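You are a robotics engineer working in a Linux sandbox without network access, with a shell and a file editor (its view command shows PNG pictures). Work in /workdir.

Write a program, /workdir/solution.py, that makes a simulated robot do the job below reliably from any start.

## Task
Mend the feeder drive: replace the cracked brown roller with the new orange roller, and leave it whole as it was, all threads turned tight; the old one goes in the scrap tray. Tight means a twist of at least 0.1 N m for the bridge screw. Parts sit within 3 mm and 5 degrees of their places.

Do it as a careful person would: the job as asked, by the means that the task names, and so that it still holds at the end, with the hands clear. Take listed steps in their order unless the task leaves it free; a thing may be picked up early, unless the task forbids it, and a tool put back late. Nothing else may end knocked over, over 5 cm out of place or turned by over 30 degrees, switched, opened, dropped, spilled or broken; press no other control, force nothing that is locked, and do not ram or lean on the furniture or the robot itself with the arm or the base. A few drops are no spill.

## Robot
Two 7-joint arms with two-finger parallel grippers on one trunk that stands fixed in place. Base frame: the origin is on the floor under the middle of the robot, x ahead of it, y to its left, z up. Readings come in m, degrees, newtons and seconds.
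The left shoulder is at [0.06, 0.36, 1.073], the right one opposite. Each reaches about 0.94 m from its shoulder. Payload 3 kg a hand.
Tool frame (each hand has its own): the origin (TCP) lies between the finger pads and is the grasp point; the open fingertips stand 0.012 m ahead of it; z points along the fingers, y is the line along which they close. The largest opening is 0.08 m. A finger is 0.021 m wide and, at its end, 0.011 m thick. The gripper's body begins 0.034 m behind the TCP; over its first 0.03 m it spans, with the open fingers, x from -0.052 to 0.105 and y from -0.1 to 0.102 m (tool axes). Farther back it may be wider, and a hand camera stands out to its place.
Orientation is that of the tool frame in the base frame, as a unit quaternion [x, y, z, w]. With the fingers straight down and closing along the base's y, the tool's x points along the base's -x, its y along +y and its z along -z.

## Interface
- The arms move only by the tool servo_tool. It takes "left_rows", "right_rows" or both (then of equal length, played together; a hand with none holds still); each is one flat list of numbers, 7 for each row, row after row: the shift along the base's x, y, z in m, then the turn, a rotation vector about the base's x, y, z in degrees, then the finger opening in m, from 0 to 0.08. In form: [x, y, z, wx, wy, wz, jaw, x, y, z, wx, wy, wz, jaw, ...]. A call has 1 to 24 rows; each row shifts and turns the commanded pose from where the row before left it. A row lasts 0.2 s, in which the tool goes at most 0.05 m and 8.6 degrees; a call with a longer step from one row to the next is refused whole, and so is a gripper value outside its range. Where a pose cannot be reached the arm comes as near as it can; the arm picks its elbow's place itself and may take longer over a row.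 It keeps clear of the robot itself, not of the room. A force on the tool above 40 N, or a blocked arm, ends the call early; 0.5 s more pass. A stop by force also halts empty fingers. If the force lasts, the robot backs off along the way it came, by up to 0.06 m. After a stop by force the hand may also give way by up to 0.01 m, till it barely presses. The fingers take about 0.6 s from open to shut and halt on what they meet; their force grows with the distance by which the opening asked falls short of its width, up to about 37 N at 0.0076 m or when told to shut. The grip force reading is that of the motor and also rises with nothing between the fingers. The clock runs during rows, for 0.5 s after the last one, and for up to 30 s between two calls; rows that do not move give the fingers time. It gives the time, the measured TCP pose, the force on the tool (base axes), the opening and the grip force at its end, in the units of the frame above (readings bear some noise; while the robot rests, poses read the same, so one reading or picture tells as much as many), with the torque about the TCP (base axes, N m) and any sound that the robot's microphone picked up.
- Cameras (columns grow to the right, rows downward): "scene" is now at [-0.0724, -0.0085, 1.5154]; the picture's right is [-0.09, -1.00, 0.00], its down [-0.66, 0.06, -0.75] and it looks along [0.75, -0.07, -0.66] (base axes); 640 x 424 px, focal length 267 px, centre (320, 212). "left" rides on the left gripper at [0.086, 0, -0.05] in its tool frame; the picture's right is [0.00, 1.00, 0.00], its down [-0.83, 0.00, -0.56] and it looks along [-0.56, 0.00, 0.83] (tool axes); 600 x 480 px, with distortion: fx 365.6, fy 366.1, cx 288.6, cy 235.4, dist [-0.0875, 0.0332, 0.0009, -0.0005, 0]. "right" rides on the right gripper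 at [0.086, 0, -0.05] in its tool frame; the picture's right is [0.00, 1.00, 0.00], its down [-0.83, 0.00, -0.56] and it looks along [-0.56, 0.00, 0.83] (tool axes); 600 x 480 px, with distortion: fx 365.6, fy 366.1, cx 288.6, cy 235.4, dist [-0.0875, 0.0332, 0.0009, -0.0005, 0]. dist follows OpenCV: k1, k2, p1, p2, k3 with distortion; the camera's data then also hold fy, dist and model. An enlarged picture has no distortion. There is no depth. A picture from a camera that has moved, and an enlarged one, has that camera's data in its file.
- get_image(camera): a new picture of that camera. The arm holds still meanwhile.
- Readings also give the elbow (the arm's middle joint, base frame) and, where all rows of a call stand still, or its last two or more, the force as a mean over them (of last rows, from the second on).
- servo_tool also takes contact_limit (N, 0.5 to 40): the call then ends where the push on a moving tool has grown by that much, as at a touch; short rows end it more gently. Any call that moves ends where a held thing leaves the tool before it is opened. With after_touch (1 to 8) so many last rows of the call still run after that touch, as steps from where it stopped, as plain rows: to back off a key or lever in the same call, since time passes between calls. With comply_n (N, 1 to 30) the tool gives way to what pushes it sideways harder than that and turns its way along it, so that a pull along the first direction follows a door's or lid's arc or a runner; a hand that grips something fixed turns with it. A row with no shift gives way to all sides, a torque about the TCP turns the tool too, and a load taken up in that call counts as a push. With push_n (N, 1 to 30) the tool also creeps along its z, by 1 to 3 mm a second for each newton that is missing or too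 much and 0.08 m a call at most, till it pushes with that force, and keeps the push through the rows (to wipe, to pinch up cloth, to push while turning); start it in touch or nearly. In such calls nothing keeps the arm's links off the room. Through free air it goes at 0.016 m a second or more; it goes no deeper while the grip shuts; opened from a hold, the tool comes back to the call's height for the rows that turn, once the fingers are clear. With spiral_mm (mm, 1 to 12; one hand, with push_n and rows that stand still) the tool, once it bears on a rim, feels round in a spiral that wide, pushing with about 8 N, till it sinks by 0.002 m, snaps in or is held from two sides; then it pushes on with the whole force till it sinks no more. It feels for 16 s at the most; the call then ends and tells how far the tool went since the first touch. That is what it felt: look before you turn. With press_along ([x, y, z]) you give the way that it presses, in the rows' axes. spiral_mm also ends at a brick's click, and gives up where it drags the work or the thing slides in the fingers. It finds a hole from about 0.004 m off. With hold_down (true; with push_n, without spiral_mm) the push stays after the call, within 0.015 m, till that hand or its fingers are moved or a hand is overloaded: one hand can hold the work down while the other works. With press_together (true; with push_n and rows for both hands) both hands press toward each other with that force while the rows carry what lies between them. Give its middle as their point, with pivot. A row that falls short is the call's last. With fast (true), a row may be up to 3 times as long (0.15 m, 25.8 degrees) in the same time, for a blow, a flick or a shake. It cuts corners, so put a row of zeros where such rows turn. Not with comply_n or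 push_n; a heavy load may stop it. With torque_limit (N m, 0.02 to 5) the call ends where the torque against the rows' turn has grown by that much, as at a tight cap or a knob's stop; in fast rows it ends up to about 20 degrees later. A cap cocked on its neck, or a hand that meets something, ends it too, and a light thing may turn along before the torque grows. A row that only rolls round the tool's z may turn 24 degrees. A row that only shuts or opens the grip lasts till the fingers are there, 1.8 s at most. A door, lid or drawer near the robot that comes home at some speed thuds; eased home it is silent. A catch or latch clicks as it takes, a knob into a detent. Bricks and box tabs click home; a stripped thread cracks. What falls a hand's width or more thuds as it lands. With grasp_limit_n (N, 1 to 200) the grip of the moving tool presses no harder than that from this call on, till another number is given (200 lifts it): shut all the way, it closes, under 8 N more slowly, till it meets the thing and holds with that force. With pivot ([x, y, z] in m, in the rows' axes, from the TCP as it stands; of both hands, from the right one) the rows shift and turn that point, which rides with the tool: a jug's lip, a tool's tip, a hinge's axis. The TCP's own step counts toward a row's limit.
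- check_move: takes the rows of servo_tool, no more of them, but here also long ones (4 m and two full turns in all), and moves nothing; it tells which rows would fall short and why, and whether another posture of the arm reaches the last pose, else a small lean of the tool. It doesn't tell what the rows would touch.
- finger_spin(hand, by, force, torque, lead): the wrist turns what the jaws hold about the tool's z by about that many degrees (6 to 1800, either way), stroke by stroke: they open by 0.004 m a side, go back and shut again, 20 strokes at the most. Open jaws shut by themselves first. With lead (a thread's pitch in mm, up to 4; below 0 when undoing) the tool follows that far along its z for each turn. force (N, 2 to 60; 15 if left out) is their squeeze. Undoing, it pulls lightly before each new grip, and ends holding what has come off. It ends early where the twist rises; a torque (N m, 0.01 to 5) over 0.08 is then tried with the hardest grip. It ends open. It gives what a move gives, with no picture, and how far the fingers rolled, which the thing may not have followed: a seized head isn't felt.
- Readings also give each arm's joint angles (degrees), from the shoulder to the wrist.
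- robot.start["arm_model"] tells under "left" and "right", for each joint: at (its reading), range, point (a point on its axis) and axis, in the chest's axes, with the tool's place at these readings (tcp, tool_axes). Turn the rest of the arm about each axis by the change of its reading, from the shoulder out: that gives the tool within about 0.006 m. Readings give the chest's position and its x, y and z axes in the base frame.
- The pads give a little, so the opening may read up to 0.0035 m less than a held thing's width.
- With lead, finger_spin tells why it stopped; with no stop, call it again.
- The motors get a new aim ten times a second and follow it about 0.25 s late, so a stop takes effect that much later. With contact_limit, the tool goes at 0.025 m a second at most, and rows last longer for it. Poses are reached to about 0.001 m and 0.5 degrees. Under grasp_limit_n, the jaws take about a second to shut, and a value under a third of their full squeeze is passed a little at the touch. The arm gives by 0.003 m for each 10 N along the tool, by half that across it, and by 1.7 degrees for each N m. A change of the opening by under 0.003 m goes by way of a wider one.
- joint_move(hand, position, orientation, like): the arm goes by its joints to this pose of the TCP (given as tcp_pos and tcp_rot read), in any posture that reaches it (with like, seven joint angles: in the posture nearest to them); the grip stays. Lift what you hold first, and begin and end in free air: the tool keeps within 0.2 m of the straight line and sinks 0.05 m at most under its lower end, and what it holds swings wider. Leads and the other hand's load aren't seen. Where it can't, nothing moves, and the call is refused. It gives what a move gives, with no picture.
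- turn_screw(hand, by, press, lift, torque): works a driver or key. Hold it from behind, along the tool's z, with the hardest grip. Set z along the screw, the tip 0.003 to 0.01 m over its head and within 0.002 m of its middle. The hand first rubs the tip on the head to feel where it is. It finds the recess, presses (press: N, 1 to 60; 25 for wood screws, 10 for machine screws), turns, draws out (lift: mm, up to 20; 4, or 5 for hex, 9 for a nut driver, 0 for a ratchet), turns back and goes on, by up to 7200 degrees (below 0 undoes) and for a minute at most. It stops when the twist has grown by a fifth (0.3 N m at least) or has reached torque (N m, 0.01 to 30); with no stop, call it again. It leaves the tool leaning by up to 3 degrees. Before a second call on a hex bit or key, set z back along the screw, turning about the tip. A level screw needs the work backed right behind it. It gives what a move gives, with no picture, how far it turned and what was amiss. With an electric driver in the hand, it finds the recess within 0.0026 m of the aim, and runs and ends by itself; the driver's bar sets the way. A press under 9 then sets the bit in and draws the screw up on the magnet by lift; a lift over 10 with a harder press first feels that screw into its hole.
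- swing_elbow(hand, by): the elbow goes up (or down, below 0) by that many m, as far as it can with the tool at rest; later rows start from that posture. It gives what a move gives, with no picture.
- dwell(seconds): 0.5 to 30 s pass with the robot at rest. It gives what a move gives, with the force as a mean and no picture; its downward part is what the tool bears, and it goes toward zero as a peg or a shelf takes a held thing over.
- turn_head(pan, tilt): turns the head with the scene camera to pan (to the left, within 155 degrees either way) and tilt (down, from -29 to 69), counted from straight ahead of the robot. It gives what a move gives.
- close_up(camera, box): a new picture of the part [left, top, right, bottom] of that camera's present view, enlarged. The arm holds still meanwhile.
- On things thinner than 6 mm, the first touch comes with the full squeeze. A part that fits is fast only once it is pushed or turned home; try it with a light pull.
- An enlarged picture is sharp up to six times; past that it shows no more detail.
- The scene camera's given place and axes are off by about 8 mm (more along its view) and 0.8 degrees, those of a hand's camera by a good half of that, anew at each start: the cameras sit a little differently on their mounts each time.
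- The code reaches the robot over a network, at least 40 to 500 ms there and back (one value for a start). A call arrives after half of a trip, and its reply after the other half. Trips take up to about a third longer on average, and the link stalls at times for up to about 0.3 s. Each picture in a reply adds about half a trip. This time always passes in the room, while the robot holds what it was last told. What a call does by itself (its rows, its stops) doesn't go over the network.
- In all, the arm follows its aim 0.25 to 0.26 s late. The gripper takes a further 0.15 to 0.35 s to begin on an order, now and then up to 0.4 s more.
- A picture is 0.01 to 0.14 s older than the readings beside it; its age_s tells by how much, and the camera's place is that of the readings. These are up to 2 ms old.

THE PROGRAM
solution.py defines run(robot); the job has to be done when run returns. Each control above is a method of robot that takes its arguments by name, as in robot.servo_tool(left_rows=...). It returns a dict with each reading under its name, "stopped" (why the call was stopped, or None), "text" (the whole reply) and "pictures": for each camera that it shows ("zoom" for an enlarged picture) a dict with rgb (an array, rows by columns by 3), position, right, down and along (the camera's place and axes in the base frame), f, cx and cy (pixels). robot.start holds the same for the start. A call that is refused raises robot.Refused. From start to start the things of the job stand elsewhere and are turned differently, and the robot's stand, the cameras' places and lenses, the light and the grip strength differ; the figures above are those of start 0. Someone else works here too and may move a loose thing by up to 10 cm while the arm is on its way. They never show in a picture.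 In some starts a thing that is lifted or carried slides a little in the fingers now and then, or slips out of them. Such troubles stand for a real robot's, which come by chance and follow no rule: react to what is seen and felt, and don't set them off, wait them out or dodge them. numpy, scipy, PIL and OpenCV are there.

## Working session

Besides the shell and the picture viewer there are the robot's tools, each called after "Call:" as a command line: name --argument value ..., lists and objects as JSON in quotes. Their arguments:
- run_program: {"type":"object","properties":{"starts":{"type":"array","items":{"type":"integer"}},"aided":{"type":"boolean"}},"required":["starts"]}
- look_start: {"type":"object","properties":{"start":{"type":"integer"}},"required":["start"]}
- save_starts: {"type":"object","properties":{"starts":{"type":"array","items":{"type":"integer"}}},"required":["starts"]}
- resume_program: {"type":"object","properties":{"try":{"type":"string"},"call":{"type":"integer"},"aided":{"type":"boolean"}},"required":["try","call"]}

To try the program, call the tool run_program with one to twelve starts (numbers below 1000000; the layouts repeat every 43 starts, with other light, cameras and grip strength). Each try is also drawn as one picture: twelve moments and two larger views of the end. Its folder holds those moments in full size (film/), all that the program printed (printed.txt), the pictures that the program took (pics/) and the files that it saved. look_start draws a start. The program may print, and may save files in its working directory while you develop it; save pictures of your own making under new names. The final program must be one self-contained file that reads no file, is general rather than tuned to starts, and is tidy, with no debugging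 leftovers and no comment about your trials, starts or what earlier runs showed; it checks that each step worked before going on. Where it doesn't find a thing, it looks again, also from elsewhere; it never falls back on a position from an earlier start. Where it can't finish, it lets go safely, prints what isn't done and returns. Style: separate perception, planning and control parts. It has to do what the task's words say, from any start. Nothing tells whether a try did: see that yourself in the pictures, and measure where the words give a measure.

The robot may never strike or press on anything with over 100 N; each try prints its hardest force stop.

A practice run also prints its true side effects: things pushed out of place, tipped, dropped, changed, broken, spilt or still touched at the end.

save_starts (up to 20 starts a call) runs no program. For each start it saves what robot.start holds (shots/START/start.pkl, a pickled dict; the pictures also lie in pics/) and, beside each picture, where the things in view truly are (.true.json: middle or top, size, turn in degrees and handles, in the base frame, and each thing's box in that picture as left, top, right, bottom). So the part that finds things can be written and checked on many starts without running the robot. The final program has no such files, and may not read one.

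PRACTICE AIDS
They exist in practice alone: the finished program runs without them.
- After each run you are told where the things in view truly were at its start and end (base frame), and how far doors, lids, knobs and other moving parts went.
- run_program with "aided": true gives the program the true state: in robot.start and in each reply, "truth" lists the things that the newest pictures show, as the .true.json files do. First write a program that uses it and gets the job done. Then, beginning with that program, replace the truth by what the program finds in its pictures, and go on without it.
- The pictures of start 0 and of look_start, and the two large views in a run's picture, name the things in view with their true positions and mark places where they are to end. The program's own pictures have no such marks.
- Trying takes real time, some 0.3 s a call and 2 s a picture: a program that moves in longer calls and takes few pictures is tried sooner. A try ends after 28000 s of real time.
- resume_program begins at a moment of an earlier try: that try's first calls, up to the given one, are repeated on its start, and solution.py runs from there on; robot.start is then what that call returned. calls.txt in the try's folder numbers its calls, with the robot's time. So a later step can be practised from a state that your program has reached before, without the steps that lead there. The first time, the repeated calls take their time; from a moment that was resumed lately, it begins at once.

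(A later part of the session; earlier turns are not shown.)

Call:
run_program --starts '[8,10,11,12,13,14,15,16,17,18,19]' --aided true

```text
start 8: the program ran to its end; ended at 464 s after 208 calls; force stops 0; side effects: none; picture: runs/039_start8/film.png
truly, at the start (base frame, m): feeder drive base middle [0.768, 0.011, 0.767], turned -93.0 degrees; tape sprocket middle [0.769, 0.034, 0.772], turned -93.0 degrees; new orange roller middle [0.687, -0.245, 0.749], turned -51.0 degrees; brass spacer middle [0.767, -0.011, 0.781], turned -93.0 degrees; steel bridge middle [0.768, 0.011, 0.797], turned -93.0 degrees; bridge screw middle [0.772, 0.081, 0.789], turned -93.0 degrees; bridge screw middle [0.764, -0.059, 0.789], turned -93.0 degrees; cracked brown roller middle [0.767, -0.011, 0.768], turned -93.0 degrees; scrap top [0.85, 0.3, 0.744], turned -90.0 degrees; cross screwdriver middle [0.832, -0.255, 0.846], turned -107.0 degrees; scrap tray middle [0.85, 0.3, 0.755], turned -90.0 degrees
truly, at the end (base frame, m): feeder drive base middle [0.699, -0.032, 0.767], turned -94.0 degrees; tape sprocket middle [0.7, -0.009, 0.772], turned -94.0 degrees; new orange roller middle [0.697, -0.054, 0.768], turned -35.0 degrees; brass spacer middle [0.698, -0.054, 0.781], turned -71.0 degrees; steel bridge middle [0.705, -0.173, 0.763], turned -59.0 degrees; bridge screw middle [0.67, -0.113, 0.764], turned -14.0 degrees; bridge screw middle [0.827, -0.148, 0.744], turned 152.0 degrees; cracked brown roller middle [0.85, 0.295, 0.753], turned 173.0 degrees; scrap top [0.85, 0.301, 0.744], turned -90.0 degrees
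Trying to put on the bridge: the bridge slipped out of the fingers
Trying to put on the bridge: the bridge is out of reach
Trying to put on the bridge: the bridge is out of reach
Trying to put on the bridge: the bridge is out of reach
Trying to put on the bridge: the bridge is out of reach
Not done: put on the bridge; run in the screws; tighten the screws; put the screwdriver back; put the drive back in its place

start 10: the program ran to its end; ended at 417 s after 209 calls; force stops 0; side effects: fd screw1 on the floor; picture: runs/039_start10/film.png
truly, at the start (base frame, m): feeder drive base middle [0.743, -0.002, 0.767], turned -93.0 degrees; tape sprocket middle [0.744, 0.021, 0.772], turned -93.0 degrees; new orange roller middle [0.667, -0.179, 0.749], turned 127.0 degrees; brass spacer middle [0.742, -0.024, 0.781], turned -93.0 degrees; steel bridge middle [0.743, -0.002, 0.797], turned -93.0 degrees; bridge screw middle [0.747, 0.068, 0.789], turned -93.0 degrees; bridge screw middle [0.74, -0.072, 0.789], turned -93.0 degrees; cracked brown roller middle [0.742, -0.024, 0.768], turned -93.0 degrees; scrap top [0.85, 0.3, 0.744], turned -90.0 degrees; cross screwdriver middle [0.832, -0.255, 0.846], turned -107.0 degrees; scrap tray middle [0.85, 0.3, 0.755], turned -90.0 degrees
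truly, at the end (base frame, m): feeder drive base middle [0.695, -0.021, 0.767], turned -93.0 degrees; tape sprocket middle [0.696, 0.001, 0.772], turned -93.0 degrees; new orange roller middle [0.694, -0.044, 0.768], turned 99.0 degrees; brass spacer middle [0.694, -0.044, 0.781], turned -69.0 degrees; steel bridge middle [0.684, -0.253, 0.75], turned -122.0 degrees; bridge screw middle [0.684, -0.174, 0.744], turned -111.0 degrees; cracked brown roller middle [0.857, 0.297, 0.753], turned -170.0 degrees; scrap top [0.85, 0.3, 0.744], turned -90.0 degrees
Trying to put on the bridge: the bridge slipped out of the fingers
Trying to put on the bridge: the bridge is out of reach
Trying to put on the bridge: the bridge is out of reach
Trying to put on the bridge: the bridge is out of reach
Trying to put on the bridge: the bridge is out of reach
Not done: put on the bridge; run in the screws; tighten the screws; put the screwdriver back; put the drive back in its place

start 11: the program ran to its end; ended at 1038 s after 516 calls; force stops 1, the hardest at 40 N; side effects: none; picture: runs/039_start11/film.png
truly, at the start (base frame, m): feeder drive base middle [0.657, -0.064, 0.767], turned -105.0 degrees; tape sprocket middle [0.663, -0.042, 0.772], turned -105.0 degrees; new orange roller middle [0.612, -0.413, 0.749], turned -107.0 degrees; steel bridge middle [0.657, -0.064, 0.797], turned -105.0 degrees; bridge screw middle [0.675, 0.004, 0.789], turned -105.0 degrees; bridge screw middle [0.64, -0.131, 0.789], turned -105.0 degrees; cracked brown roller middle [0.652, -0.085, 0.768], turned -105.0 degrees; scrap top [0.8, 0.15, 0.744], turned -90.0 degrees; scrap tray middle [0.8, 0.15, 0.755], turned -90.0 degrees; cross screwdriver middle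 [0.782, -0.405, 0.846], turned -107.0 degrees
truly, at the end (base frame, m): feeder drive base middle [0.655, -0.062, 0.767], turned -106.0 degrees; tape sprocket middle [0.661, -0.041, 0.772], turned -106.0 degrees; new orange roller middle [0.649, -0.084, 0.768], turned -74.0 degrees; steel bridge middle [0.655, -0.062, 0.797], turned -105.0 degrees; bridge screw middle [0.636, -0.13, 0.789], turned -122.0 degrees; cracked brown roller middle [0.803, 0.15, 0.753], turned 177.0 degrees; scrap top [0.8, 0.15, 0.744], turned -90.0 degrees; cross screwdriver middle [0.781, -0.408, 0.846], turned -112.0 degrees
Trying to run in the screws: the right hand was stopped on its way
Trying to tighten the screws: a screw doesn't get tight
The feeder drive is mended.

start 12: the program ran to its end; ended at 654 s after 344 calls; force stops 0; side effects: none; picture: runs/039_start12/film.png
truly, at the start (base frame, m): feeder drive base middle [0.765, -0.005, 0.767], turned -116.0 degrees; tape sprocket middle [0.775, 0.015, 0.772], turned -116.0 degrees; new orange roller middle [0.688, -0.18, 0.749], turned -73.0 degrees; brass spacer middle [0.755, -0.026, 0.781], turned -116.0 degrees; steel bridge middle [0.765, -0.005, 0.797], turned -116.0 degrees; bridge screw middle [0.795, 0.058, 0.789], turned -116.0 degrees; bridge screw middle [0.735, -0.068, 0.789], turned -116.0 degrees; cracked brown roller middle [0.755, -0.026, 0.768], turned -116.0 degrees; scrap top [0.8, 0.25, 0.744], turned -90.0 degrees; cross screwdriver middle [0.782, -0.306, 0.846], turned -107.0 degrees; scrap tray middle [0.8, 0.25, 0.755], turned -90.0 degrees
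truly, at the end (base frame, m): feeder drive base middle [0.762, -0.004, 0.767], turned -118.0 degrees; tape sprocket middle [0.772, 0.016, 0.772], turned -118.0 degrees; new orange roller middle [0.751, -0.023, 0.768], turned -140.0 degrees; steel bridge middle [0.762, -0.003, 0.797], turned -117.0 degrees; bridge screw middle [0.73, -0.066, 0.789], turned -129.0 degrees; cracked brown roller middle [0.804, 0.249, 0.753], turned 176.0 degrees; scrap top [0.8, 0.25, 0.744], turned -90.0 degrees
The feeder drive is mended.

start 13: the program ran to its end; ended at 279 s after 123 calls; force stops 0; side effects: none; picture: runs/039_start13/film.png
truly, at the start (base frame, m): feeder drive base middle [0.7, -0.016, 0.767], turned -73.0 degrees; tape sprocket middle [0.693, 0.005, 0.772], turned -73.0 degrees; new orange roller middle [0.673, -0.286, 0.749], turned -115.0 degrees; brass spacer middle [0.706, -0.038, 0.781], turned -73.0 degrees; steel bridge middle [0.7, -0.016, 0.797], turned -73.0 degrees; bridge screw middle [0.68, 0.051, 0.789], turned -73.0 degrees; bridge screw middle [0.72, -0.084, 0.789], turned -73.0 degrees; cracked brown roller middle [0.706, -0.038, 0.768], turned -73.0 degrees; scrap top [0.8, 0.25, 0.744], turned -90.0 degrees; cross screwdriver middle [0.782, -0.306, 0.846], turned -107.0 degrees; scrap tray middle [0.8, 0.25, 0.755], turned -90.0 degrees
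truly, at the end (base frame, m): feeder drive base middle [0.7, -0.016, 0.767], turned -73.0 degrees; tape sprocket middle [0.693, 0.005, 0.772], turned -73.0 degrees; new orange roller middle [0.673, -0.286, 0.749], turned -115.0 degrees; brass spacer middle [0.706, -0.038, 0.781], turned -73.0 degrees; steel bridge middle [0.662, -0.082, 0.769], turned -46.0 degrees; bridge screw middle [0.551, -0.043, 0.746], turned -84.0 degrees; bridge screw middle [0.651, -0.18, 0.744], turned -88.0 degrees; cracked brown roller middle [0.706, -0.038, 0.768], turned -73.0 degrees; scrap top [0.8, 0.25, 0.744], turned -90.0 degrees; cross screwdriver middle [0.782, -0.306, 0.846], turned -107.0 degrees
Trying to undo the screws and take off the bridge: the bridge slipped out of the fingers
Trying to take off the spacer: the drive is out of reach
Trying to take off the spacer: the drive is out of reach
Trying to take off the spacer: the drive is out of reach
Trying to take off the spacer: the drive is out of reach
Trying to take off the spacer: the drive is out of reach
Not done: take off the spacer; take off the cracked roller; put the cracked roller in the scrap tray; put on the new roller; put on the spacer; put on the bridge; run in the screws; tighten the screws; put the screwdriver back; put the drive back in its place

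start 14: the program ran to its end; ended at 844 s after 408 calls; force stops 1, the hardest at 40 N; side effects: none; picture: runs/039_start14/film.png
truly, at the start (base frame, m): feeder drive base middle [0.715, -0.075, 0.767], turned -65.0 degrees; tape sprocket middle [0.705, -0.054, 0.772], turned -65.0 degrees; new orange roller middle [0.766, -0.238, 0.749], turned 18.0 degrees; brass spacer middle [0.724, -0.095, 0.781], turned -65.0 degrees; steel bridge middle [0.715, -0.075, 0.797], turned -65.0 degrees; bridge screw middle [0.685, -0.011, 0.789], turned -65.0 degrees; bridge screw middle [0.744, -0.138, 0.789], turned -65.0 degrees; cracked brown roller middle [0.724, -0.095, 0.768], turned -65.0 degrees; scrap top [0.8, 0.2, 0.744], turned -90.0 degrees; cross screwdriver middle [0.782, -0.356, 0.846], turned -107.0 degrees; scrap tray middle [0.8, 0.2, 0.755], turned -90.0 degrees
truly, at the end (base frame, m): feeder drive base middle [0.715, -0.076, 0.767], turned -66.0 degrees; tape sprocket middle [0.706, -0.055, 0.772], turned -66.0 degrees; new orange roller middle [0.724, -0.096, 0.768], turned 47.0 degrees; brass spacer middle [0.724, -0.096, 0.781], turned -42.0 degrees; steel bridge middle [0.715, -0.076, 0.797], turned -65.0 degrees; bridge screw middle [0.744, -0.14, 0.789], turned -76.0 degrees; cracked brown roller middle [0.803, 0.198, 0.753], turned -155.0 degrees; scrap top [0.8, 0.199, 0.744], turned -90.0 degrees; cross screwdriver middle [0.781, -0.358, 0.846], turned -93.0 degrees
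Trying to run in the screws: the right hand was stopped on its way
Trying to tighten the screws: a screw doesn't get tight
The feeder drive is mended.

start 15: the program ran to its end; ended at 706 s after 350 calls; force stops 0; side effects: none; picture: runs/039_start15/film.png
truly, at the start (base frame, m): feeder drive base middle [0.797, -0.076, 0.767], turned -121.0 degrees; tape sprocket middle [0.809, -0.057, 0.772], turned -121.0 degrees; new orange roller middle [0.712, -0.273, 0.749], turned 65.0 degrees; brass spacer middle [0.785, -0.095, 0.781], turned -121.0 degrees; steel bridge middle [0.797, -0.076, 0.797], turned -121.0 degrees; bridge screw middle [0.833, -0.016, 0.789], turned -121.0 degrees; bridge screw middle [0.76, -0.136, 0.789], turned -121.0 degrees; cracked brown roller middle [0.785, -0.095, 0.768], turned -121.0 degrees; scrap top [0.85, 0.2, 0.744], turned -90.0 degrees; cross screwdriver middle [0.832, -0.355, 0.846], turned -107.0 degrees; scrap tray middle [0.85, 0.2, 0.755], turned -90.0 degrees
truly, at the end (base frame, m): feeder drive base middle [0.796, -0.075, 0.767], turned -123.0 degrees; tape sprocket middle [0.808, -0.056, 0.772], turned -123.0 degrees; new orange roller middle [0.784, -0.094, 0.768], turned -8.0 degrees; steel bridge middle [0.795, -0.075, 0.797], turned -123.0 degrees; bridge screw middle [0.834, -0.016, 0.789], turned -138.0 degrees; bridge screw middle [0.758, -0.134, 0.789], turned -134.0 degrees; cracked brown roller middle [0.856, 0.198, 0.753], turned 175.0 degrees; scrap top [0.85, 0.201, 0.744], turned -90.0 degrees
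The feeder drive is mended.

start 16: the program ran to its end; ended at 477 s after 234 calls; force stops 0; side effects: none; picture: runs/039_start16/film.png
truly, at the start (base frame, m): feeder drive base middle [0.715, 0.024, 0.767], turned -115.0 degrees; tape sprocket middle [0.725, 0.044, 0.772], turned -115.0 degrees; new orange roller middle [0.795, -0.226, 0.749], turned 124.0 degrees; brass spacer middle [0.706, 0.003, 0.781], turned -115.0 degrees; steel bridge middle [0.715, 0.024, 0.797], turned -115.0 degrees; bridge screw middle [0.745, 0.087, 0.789], turned -115.0 degrees; bridge screw middle [0.685, -0.039, 0.789], turned -115.0 degrees; cracked brown roller middle [0.706, 0.003, 0.768], turned -115.0 degrees; scrap top [0.85, 0.25, 0.744], turned -90.0 degrees; cross screwdriver middle [0.832, -0.306, 0.846], turned -107.0 degrees; scrap tray middle [0.85, 0.25, 0.755], turned -90.0 degrees
truly, at the end (base frame, m): feeder drive base middle [0.704, -0.075, 0.767], turned -115.0 degrees; tape sprocket middle [0.713, -0.055, 0.772], turned -115.0 degrees; new orange roller middle [0.694, -0.096, 0.768], turned -152.0 degrees; brass spacer middle [0.694, -0.095, 0.781], turned -93.0 degrees; steel bridge middle [0.691, -0.32, 0.75], turned -60.0 degrees; bridge screw middle [0.657, -0.258, 0.746], turned -37.0 degrees; bridge screw middle [0.725, -0.38, 0.746], turned -36.0 degrees; cracked brown roller middle [0.856, 0.249, 0.753], turned 175.0 degrees; scrap top [0.851, 0.25, 0.744], turned -90.0 degrees
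Trying to put on the new roller: something is in the way of the new roller
Trying to put on the new roller: something is in the way of the new roller
Trying to put on the bridge: the bridge is out of reach
Trying to put on the bridge: the bridge is out of reach
Trying to put on the bridge: the bridge is out of reach
Trying to put on the bridge: the bridge is out of reach
Trying to put on the bridge: the bridge is out of reach
Not done: put on the bridge; run in the screws; tighten the screws; put the screwdriver back; put the drive back in its place

start 17: the program ran to its end; ended at 793 s after 390 calls; force stops 1, the hardest at 40 N; side effects: none; picture: runs/039_start17/film.png
truly, at the start (base frame, m): feeder drive base middle [0.804, -0.148, 0.767], turned -53.0 degrees; tape sprocket middle [0.791, -0.13, 0.772], turned -53.0 degrees; new orange roller middle [0.652, -0.268, 0.749], turned 16.0 degrees; brass spacer middle [0.817, -0.166, 0.781], turned -53.0 degrees; steel bridge middle [0.804, -0.148, 0.797], turned -53.0 degrees; bridge screw middle [0.762, -0.091, 0.789], turned -53.0 degrees; bridge screw middle [0.846, -0.204, 0.789], turned -53.0 degrees; cracked brown roller middle [0.817, -0.166, 0.768], turned -53.0 degrees; scrap top [0.674, 0.109, 0.744], turned 144.0 degrees; scrap tray middle [0.674, 0.109, 0.755], turned 144.0 degrees; cross screwdriver middle [0.782, -0.305, 0.846], turned -107.0 degrees
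truly, at the end (base frame, m): feeder drive base middle [0.803, -0.145, 0.767], turned -55.0 degrees; tape sprocket middle [0.79, -0.127, 0.772], turned -55.0 degrees; new orange roller middle [0.815, -0.163, 0.768], turned 101.0 degrees; brass spacer middle [0.816, -0.163, 0.781], turned -10.0 degrees; steel bridge middle [0.803, -0.144, 0.797], turned -54.0 degrees; bridge screw middle [0.762, -0.088, 0.789], turned -66.0 degrees; bridge screw middle [0.843, -0.202, 0.789], turned -76.0 degrees; cracked brown roller middle [0.677, 0.112, 0.753], turned -140.0 degrees; scrap top [0.675, 0.11, 0.744], turned 144.0 degrees; cross screwdriver middle [0.782, -0.308, 0.846], turned -127.0 degrees
Trying to run in the screws: the right hand was stopped on its way
The feeder drive is mended.

start 18: the program ran to its end; ended at 761 s after 382 calls; force stops 2, the hardest at 40 N; side effects: none; picture: runs/039_start18/film.png
truly, at the start (base frame, m): feeder drive base middle [0.776, -0.075, 0.767], turned -83.0 degrees; tape sprocket middle [0.773, -0.053, 0.772], turned -83.0 degrees; new orange roller middle [0.646, -0.114, 0.749], turned 17.0 degrees; brass spacer middle [0.779, -0.098, 0.781], turned -83.0 degrees; steel bridge middle [0.776, -0.075, 0.797], turned -83.0 degrees; bridge screw middle [0.767, -0.006, 0.789], turned -83.0 degrees; bridge screw middle [0.785, -0.145, 0.789], turned -83.0 degrees; cracked brown roller middle [0.779, -0.098, 0.768], turned -83.0 degrees; scrap top [0.85, 0.15, 0.744], turned -90.0 degrees; cross screwdriver middle [0.832, -0.406, 0.846], turned -107.0 degrees; scrap tray middle [0.85, 0.15, 0.755], turned -90.0 degrees
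truly, at the end (base frame, m): feeder drive base middle [0.773, -0.076, 0.767], turned -83.0 degrees; tape sprocket middle [0.77, -0.054, 0.772], turned -83.0 degrees; new orange roller middle [0.776, -0.098, 0.768], turned 74.0 degrees; brass spacer middle [0.776, -0.098, 0.781], turned -128.0 degrees; steel bridge middle [0.774, -0.075, 0.797], turned -83.0 degrees; bridge screw middle [0.764, -0.006, 0.789], turned -87.0 degrees; bridge screw middle [0.782, -0.145, 0.789], turned -98.0 degrees; cracked brown roller middle [0.866, 0.141, 0.753], turned 176.0 degrees; scrap top [0.851, 0.15, 0.744], turned -90.0 degrees; cross screwdriver middle [0.832, -0.407, 0.846], turned -94.0 degrees
Trying to run in the screws: the right hand was stopped on its way
Trying to run in the screws: the right hand was stopped on its way
Trying to tighten the screws: the right hand can't get where it should
The feeder drive is mended.

start 19: the program ran to its end; ended at 964 s after 445 calls; force stops 0; side effects: none; picture: runs/039_start19/film.png
truly, at the start (base frame, m): feeder drive base middle [0.67, -0.07, 0.767], turned -85.0 degrees; tape sprocket middle [0.669, -0.048, 0.772], turned -85.0 degrees; new orange roller middle [0.601, -0.255, 0.749], turned -103.0 degrees; brass spacer middle [0.672, -0.093, 0.781], turned -85.0 degrees; steel bridge middle [0.67, -0.07, 0.797], turned -85.0 degrees; bridge screw middle [0.664, -0.001, 0.789], turned -85.0 degrees; bridge screw middle [0.676, -0.14, 0.789], turned -85.0 degrees; cracked brown roller middle [0.672, -0.093, 0.768], turned -85.0 degrees; scrap top [0.8, 0.25, 0.744], turned -90.0 degrees; cross screwdriver middle [0.782, -0.306, 0.846], turned -107.0 degrees; scrap tray middle [0.8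, 0.25, 0.755], turned -90.0 degrees
truly, at the end (base frame, m): feeder drive base middle [0.67, -0.069, 0.767], turned -86.0 degrees; tape sprocket middle [0.668, -0.046, 0.772], turned -86.0 degrees; new orange roller middle [0.671, -0.091, 0.768], turned -50.0 degrees; brass spacer middle [0.672, -0.091, 0.781], turned -109.0 degrees; steel bridge middle [0.669, -0.068, 0.797], turned -86.0 degrees; bridge screw middle [0.675, -0.138, 0.789], turned -93.0 degrees; cracked brown roller middle [0.805, 0.249, 0.753], turned 168.0 degrees; scrap top [0.8, 0.249, 0.744], turned -90.0 degrees; cross screwdriver middle [0.78, -0.303, 0.846], turned -91.0 degrees
Trying to tighten the screws: a screw doesn't get tight
The feeder drive is mended.
```

```bash
cd /workdir; ls; wc -l src/*; cat src/1_geometry.py src/2_things.py
```

```text
__pycache__
dev
m.png
m2.png
mont.py
o.txt
pics
reach.py
runs
shots
solution.py
src
start0
truth20.txt
   89 src/1_geometry.py
   57 src/2_things.py
  391 src/3_perception.py
  152 src/4_planning.py
  162 src/5_control.py
  437 src/6_job.py
 1288 total
"""Mend the feeder drive: swap its cracked roller for the new one.

The fingers undo and run in the two bridge screws, which ride in the bridge while it is off; the screwdriver
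tightens them. Lengths are in metres and angles in degrees; a pose is a 4 x 4 matrix.
"""
from dataclasses import dataclass
from functools import cached_property

import cv2
import numpy as np
from numpy.linalg import inv, norm
from scipy.ndimage import distance_transform_edt, gaussian_filter1d
from scipy.optimize import least_squares
from scipy.spatial import ConvexHull
from scipy.spatial.transform import Rotation


# ======================================================================================================================
# Geometry
# ======================================================================================================================

def pose(position=(0, 0, 0), rotation=np.eye(3)):
    matrix = np.eye(4)
    matrix[:3, :3], matrix[:3, 3] = rotation, position
    return matrix


def turn(axis, angle):
    return Rotation.from_euler(axis, angle, degrees=True).as_matrix()


def flat(position, yaw=0):
    return pose(position, turn("z", yaw))


def twist(step):
    return pose(step[:3], Rotation.from_rotvec(step[3:], degrees=True).as_matrix())


def raised(frame, height):
    return pose((0, 0, height)) @ frame


def apply(frame, points):
    return np.asarray(points, float) @ frame[:3, :3].T + frame[:3, 3]


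def heading(vector):
    return np.degrees(np.arctan2(vector[1], vector[0]))


def yaw_of(frame):
    return heading(frame[:, 0])


def tilt_of(frame):
    return np.degrees(np.arccos(min(1, abs(frame[2, 2]))))


def levelled(frame):
    return flat(frame[:3, 3], yaw_of(frame))


def wrap(angle, middle=0, period=360):
    return (angle - middle + period / 2) % period + middle - period / 2


def align(source, target):
    """The smallest rotation that turns one direction into another."""
    return Rotation.align_vectors([target], [source])[0].as_matrix()


def grid(xs, ys, zs):
    return np.array([(x, y, z) for x in np.ravel(xs) for y in np.ravel(ys) for z in np.ravel(zs)], float)


def rectangle(xs, ys, z):
    return grid(xs, ys, z)[[0, 2, 3, 1]]


def circle(radius, centre=(0, 0, 0), count=32):
    angles = np.linspace(0, 2 * np.pi, count, endpoint=False)
    return radius * np.c_[np.cos(angles), np.sin(angles), np.zeros(count)] + centre


def cylinder(radius, bottom, top):
    return np.vstack([circle(radius, (0, 0, bottom)), circle(radius, (0, 0, top))])


# ======================================================================================================================
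# The things: a thing's frame lies in the middle of its underside
# ======================================================================================================================

BENCH = 0.74
AREA = ((0.45, 1.1), (-0.62, 0.52))


@dataclass(eq=False)
class Thing:
    name: str
    top: np.ndarray  # points that cover it from above
    colour: str = ""


@dataclass(eq=False, kw_only=True)
class Part(Thing):
    """A thing that sits on the drive's pins."""
    height: float
    seat: np.ndarray  # its pose on the drive
    grip: float  # height of the grasp point over its underside
    width: float  # the opening while it is held
    jaw: float  # the opening that fits round it on its seat
    radius: float = 0
    core: float = 0  # radius of a ring's bush or bore


def slab(length, width, height):
    return grid(np.arange(-length / 2, length / 2 + 1e-6, 0.002), np.arange(-width / 2, width / 2 + 1e-6, 0.002), height)


def disc(radius, height):
    points = slab(2 * radius, 2 * radius, height)
    return points[norm(points[:, :2], axis=1) <= radius]


PLATE_TOP, PIN_TOP, BRIDGE_TOP, HEAD_TOP = 0.016, 0.055, 0.051, 0.056
ROLLER_PIN, SCREWS, PITCH = 0.0225, (0.07, -0.07), 0.001
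HEAD_WIDTH, AROUND_HEAD = 0.0095, 0.019  # openings of the fingers on a screw's head and round it
STROKE = 244  # what the fingers turn a screw by in one grip
TWIST = 0.27  # N m that a screw is tightened to
HOLDER_TOP, DRIVER_TOP, DRIVER_GRIP = 0.07, 0.209, 0.183

DRIVE = Thing("feeder drive", np.vstack([slab(0.22, 0.11, PLATE_TOP), slab(0.21, 0.05, PIN_TOP), slab(0.02, 0.03, 0.068)]))
TRAY = Thing("scrap tray", slab(0.13, 0.1, 0.03), "red")
HOLDER = Thing("holder", disc(0.04, HOLDER_TOP))
DRIVER = Thing("screwdriver", np.vstack([HOLDER.top, disc(0.018, DRIVER_TOP)]), "yellow")
BRIDGE = Part("bridge", slab(0.164, 0.024, 0.021), height=0.021, seat=flat((0, 0, 0.047)),
              grip=0.0228, width=0.0153, jaw=0.03)
SPACER = Part("spacer", disc(0.01, 0.009), "yellow", height=0.009, seat=flat((ROLLER_PIN, 0, 0.037)),
              grip=0.0135, width=0.0186, jaw=0.032, radius=0.01, core=0.0043)
OLD_ROLLER, NEW_ROLLER = (
    Part(name, disc(0.018, 0.018), colour, height=0.018, seat=flat((ROLLER_PIN, 0, 0.019), 65),
         grip=0.017, width=0.035, jaw=0.046, radius=0.018, core=0.009)
    for name, colour in (("cracked roller", "brown"), ("new roller", "orange")))
```

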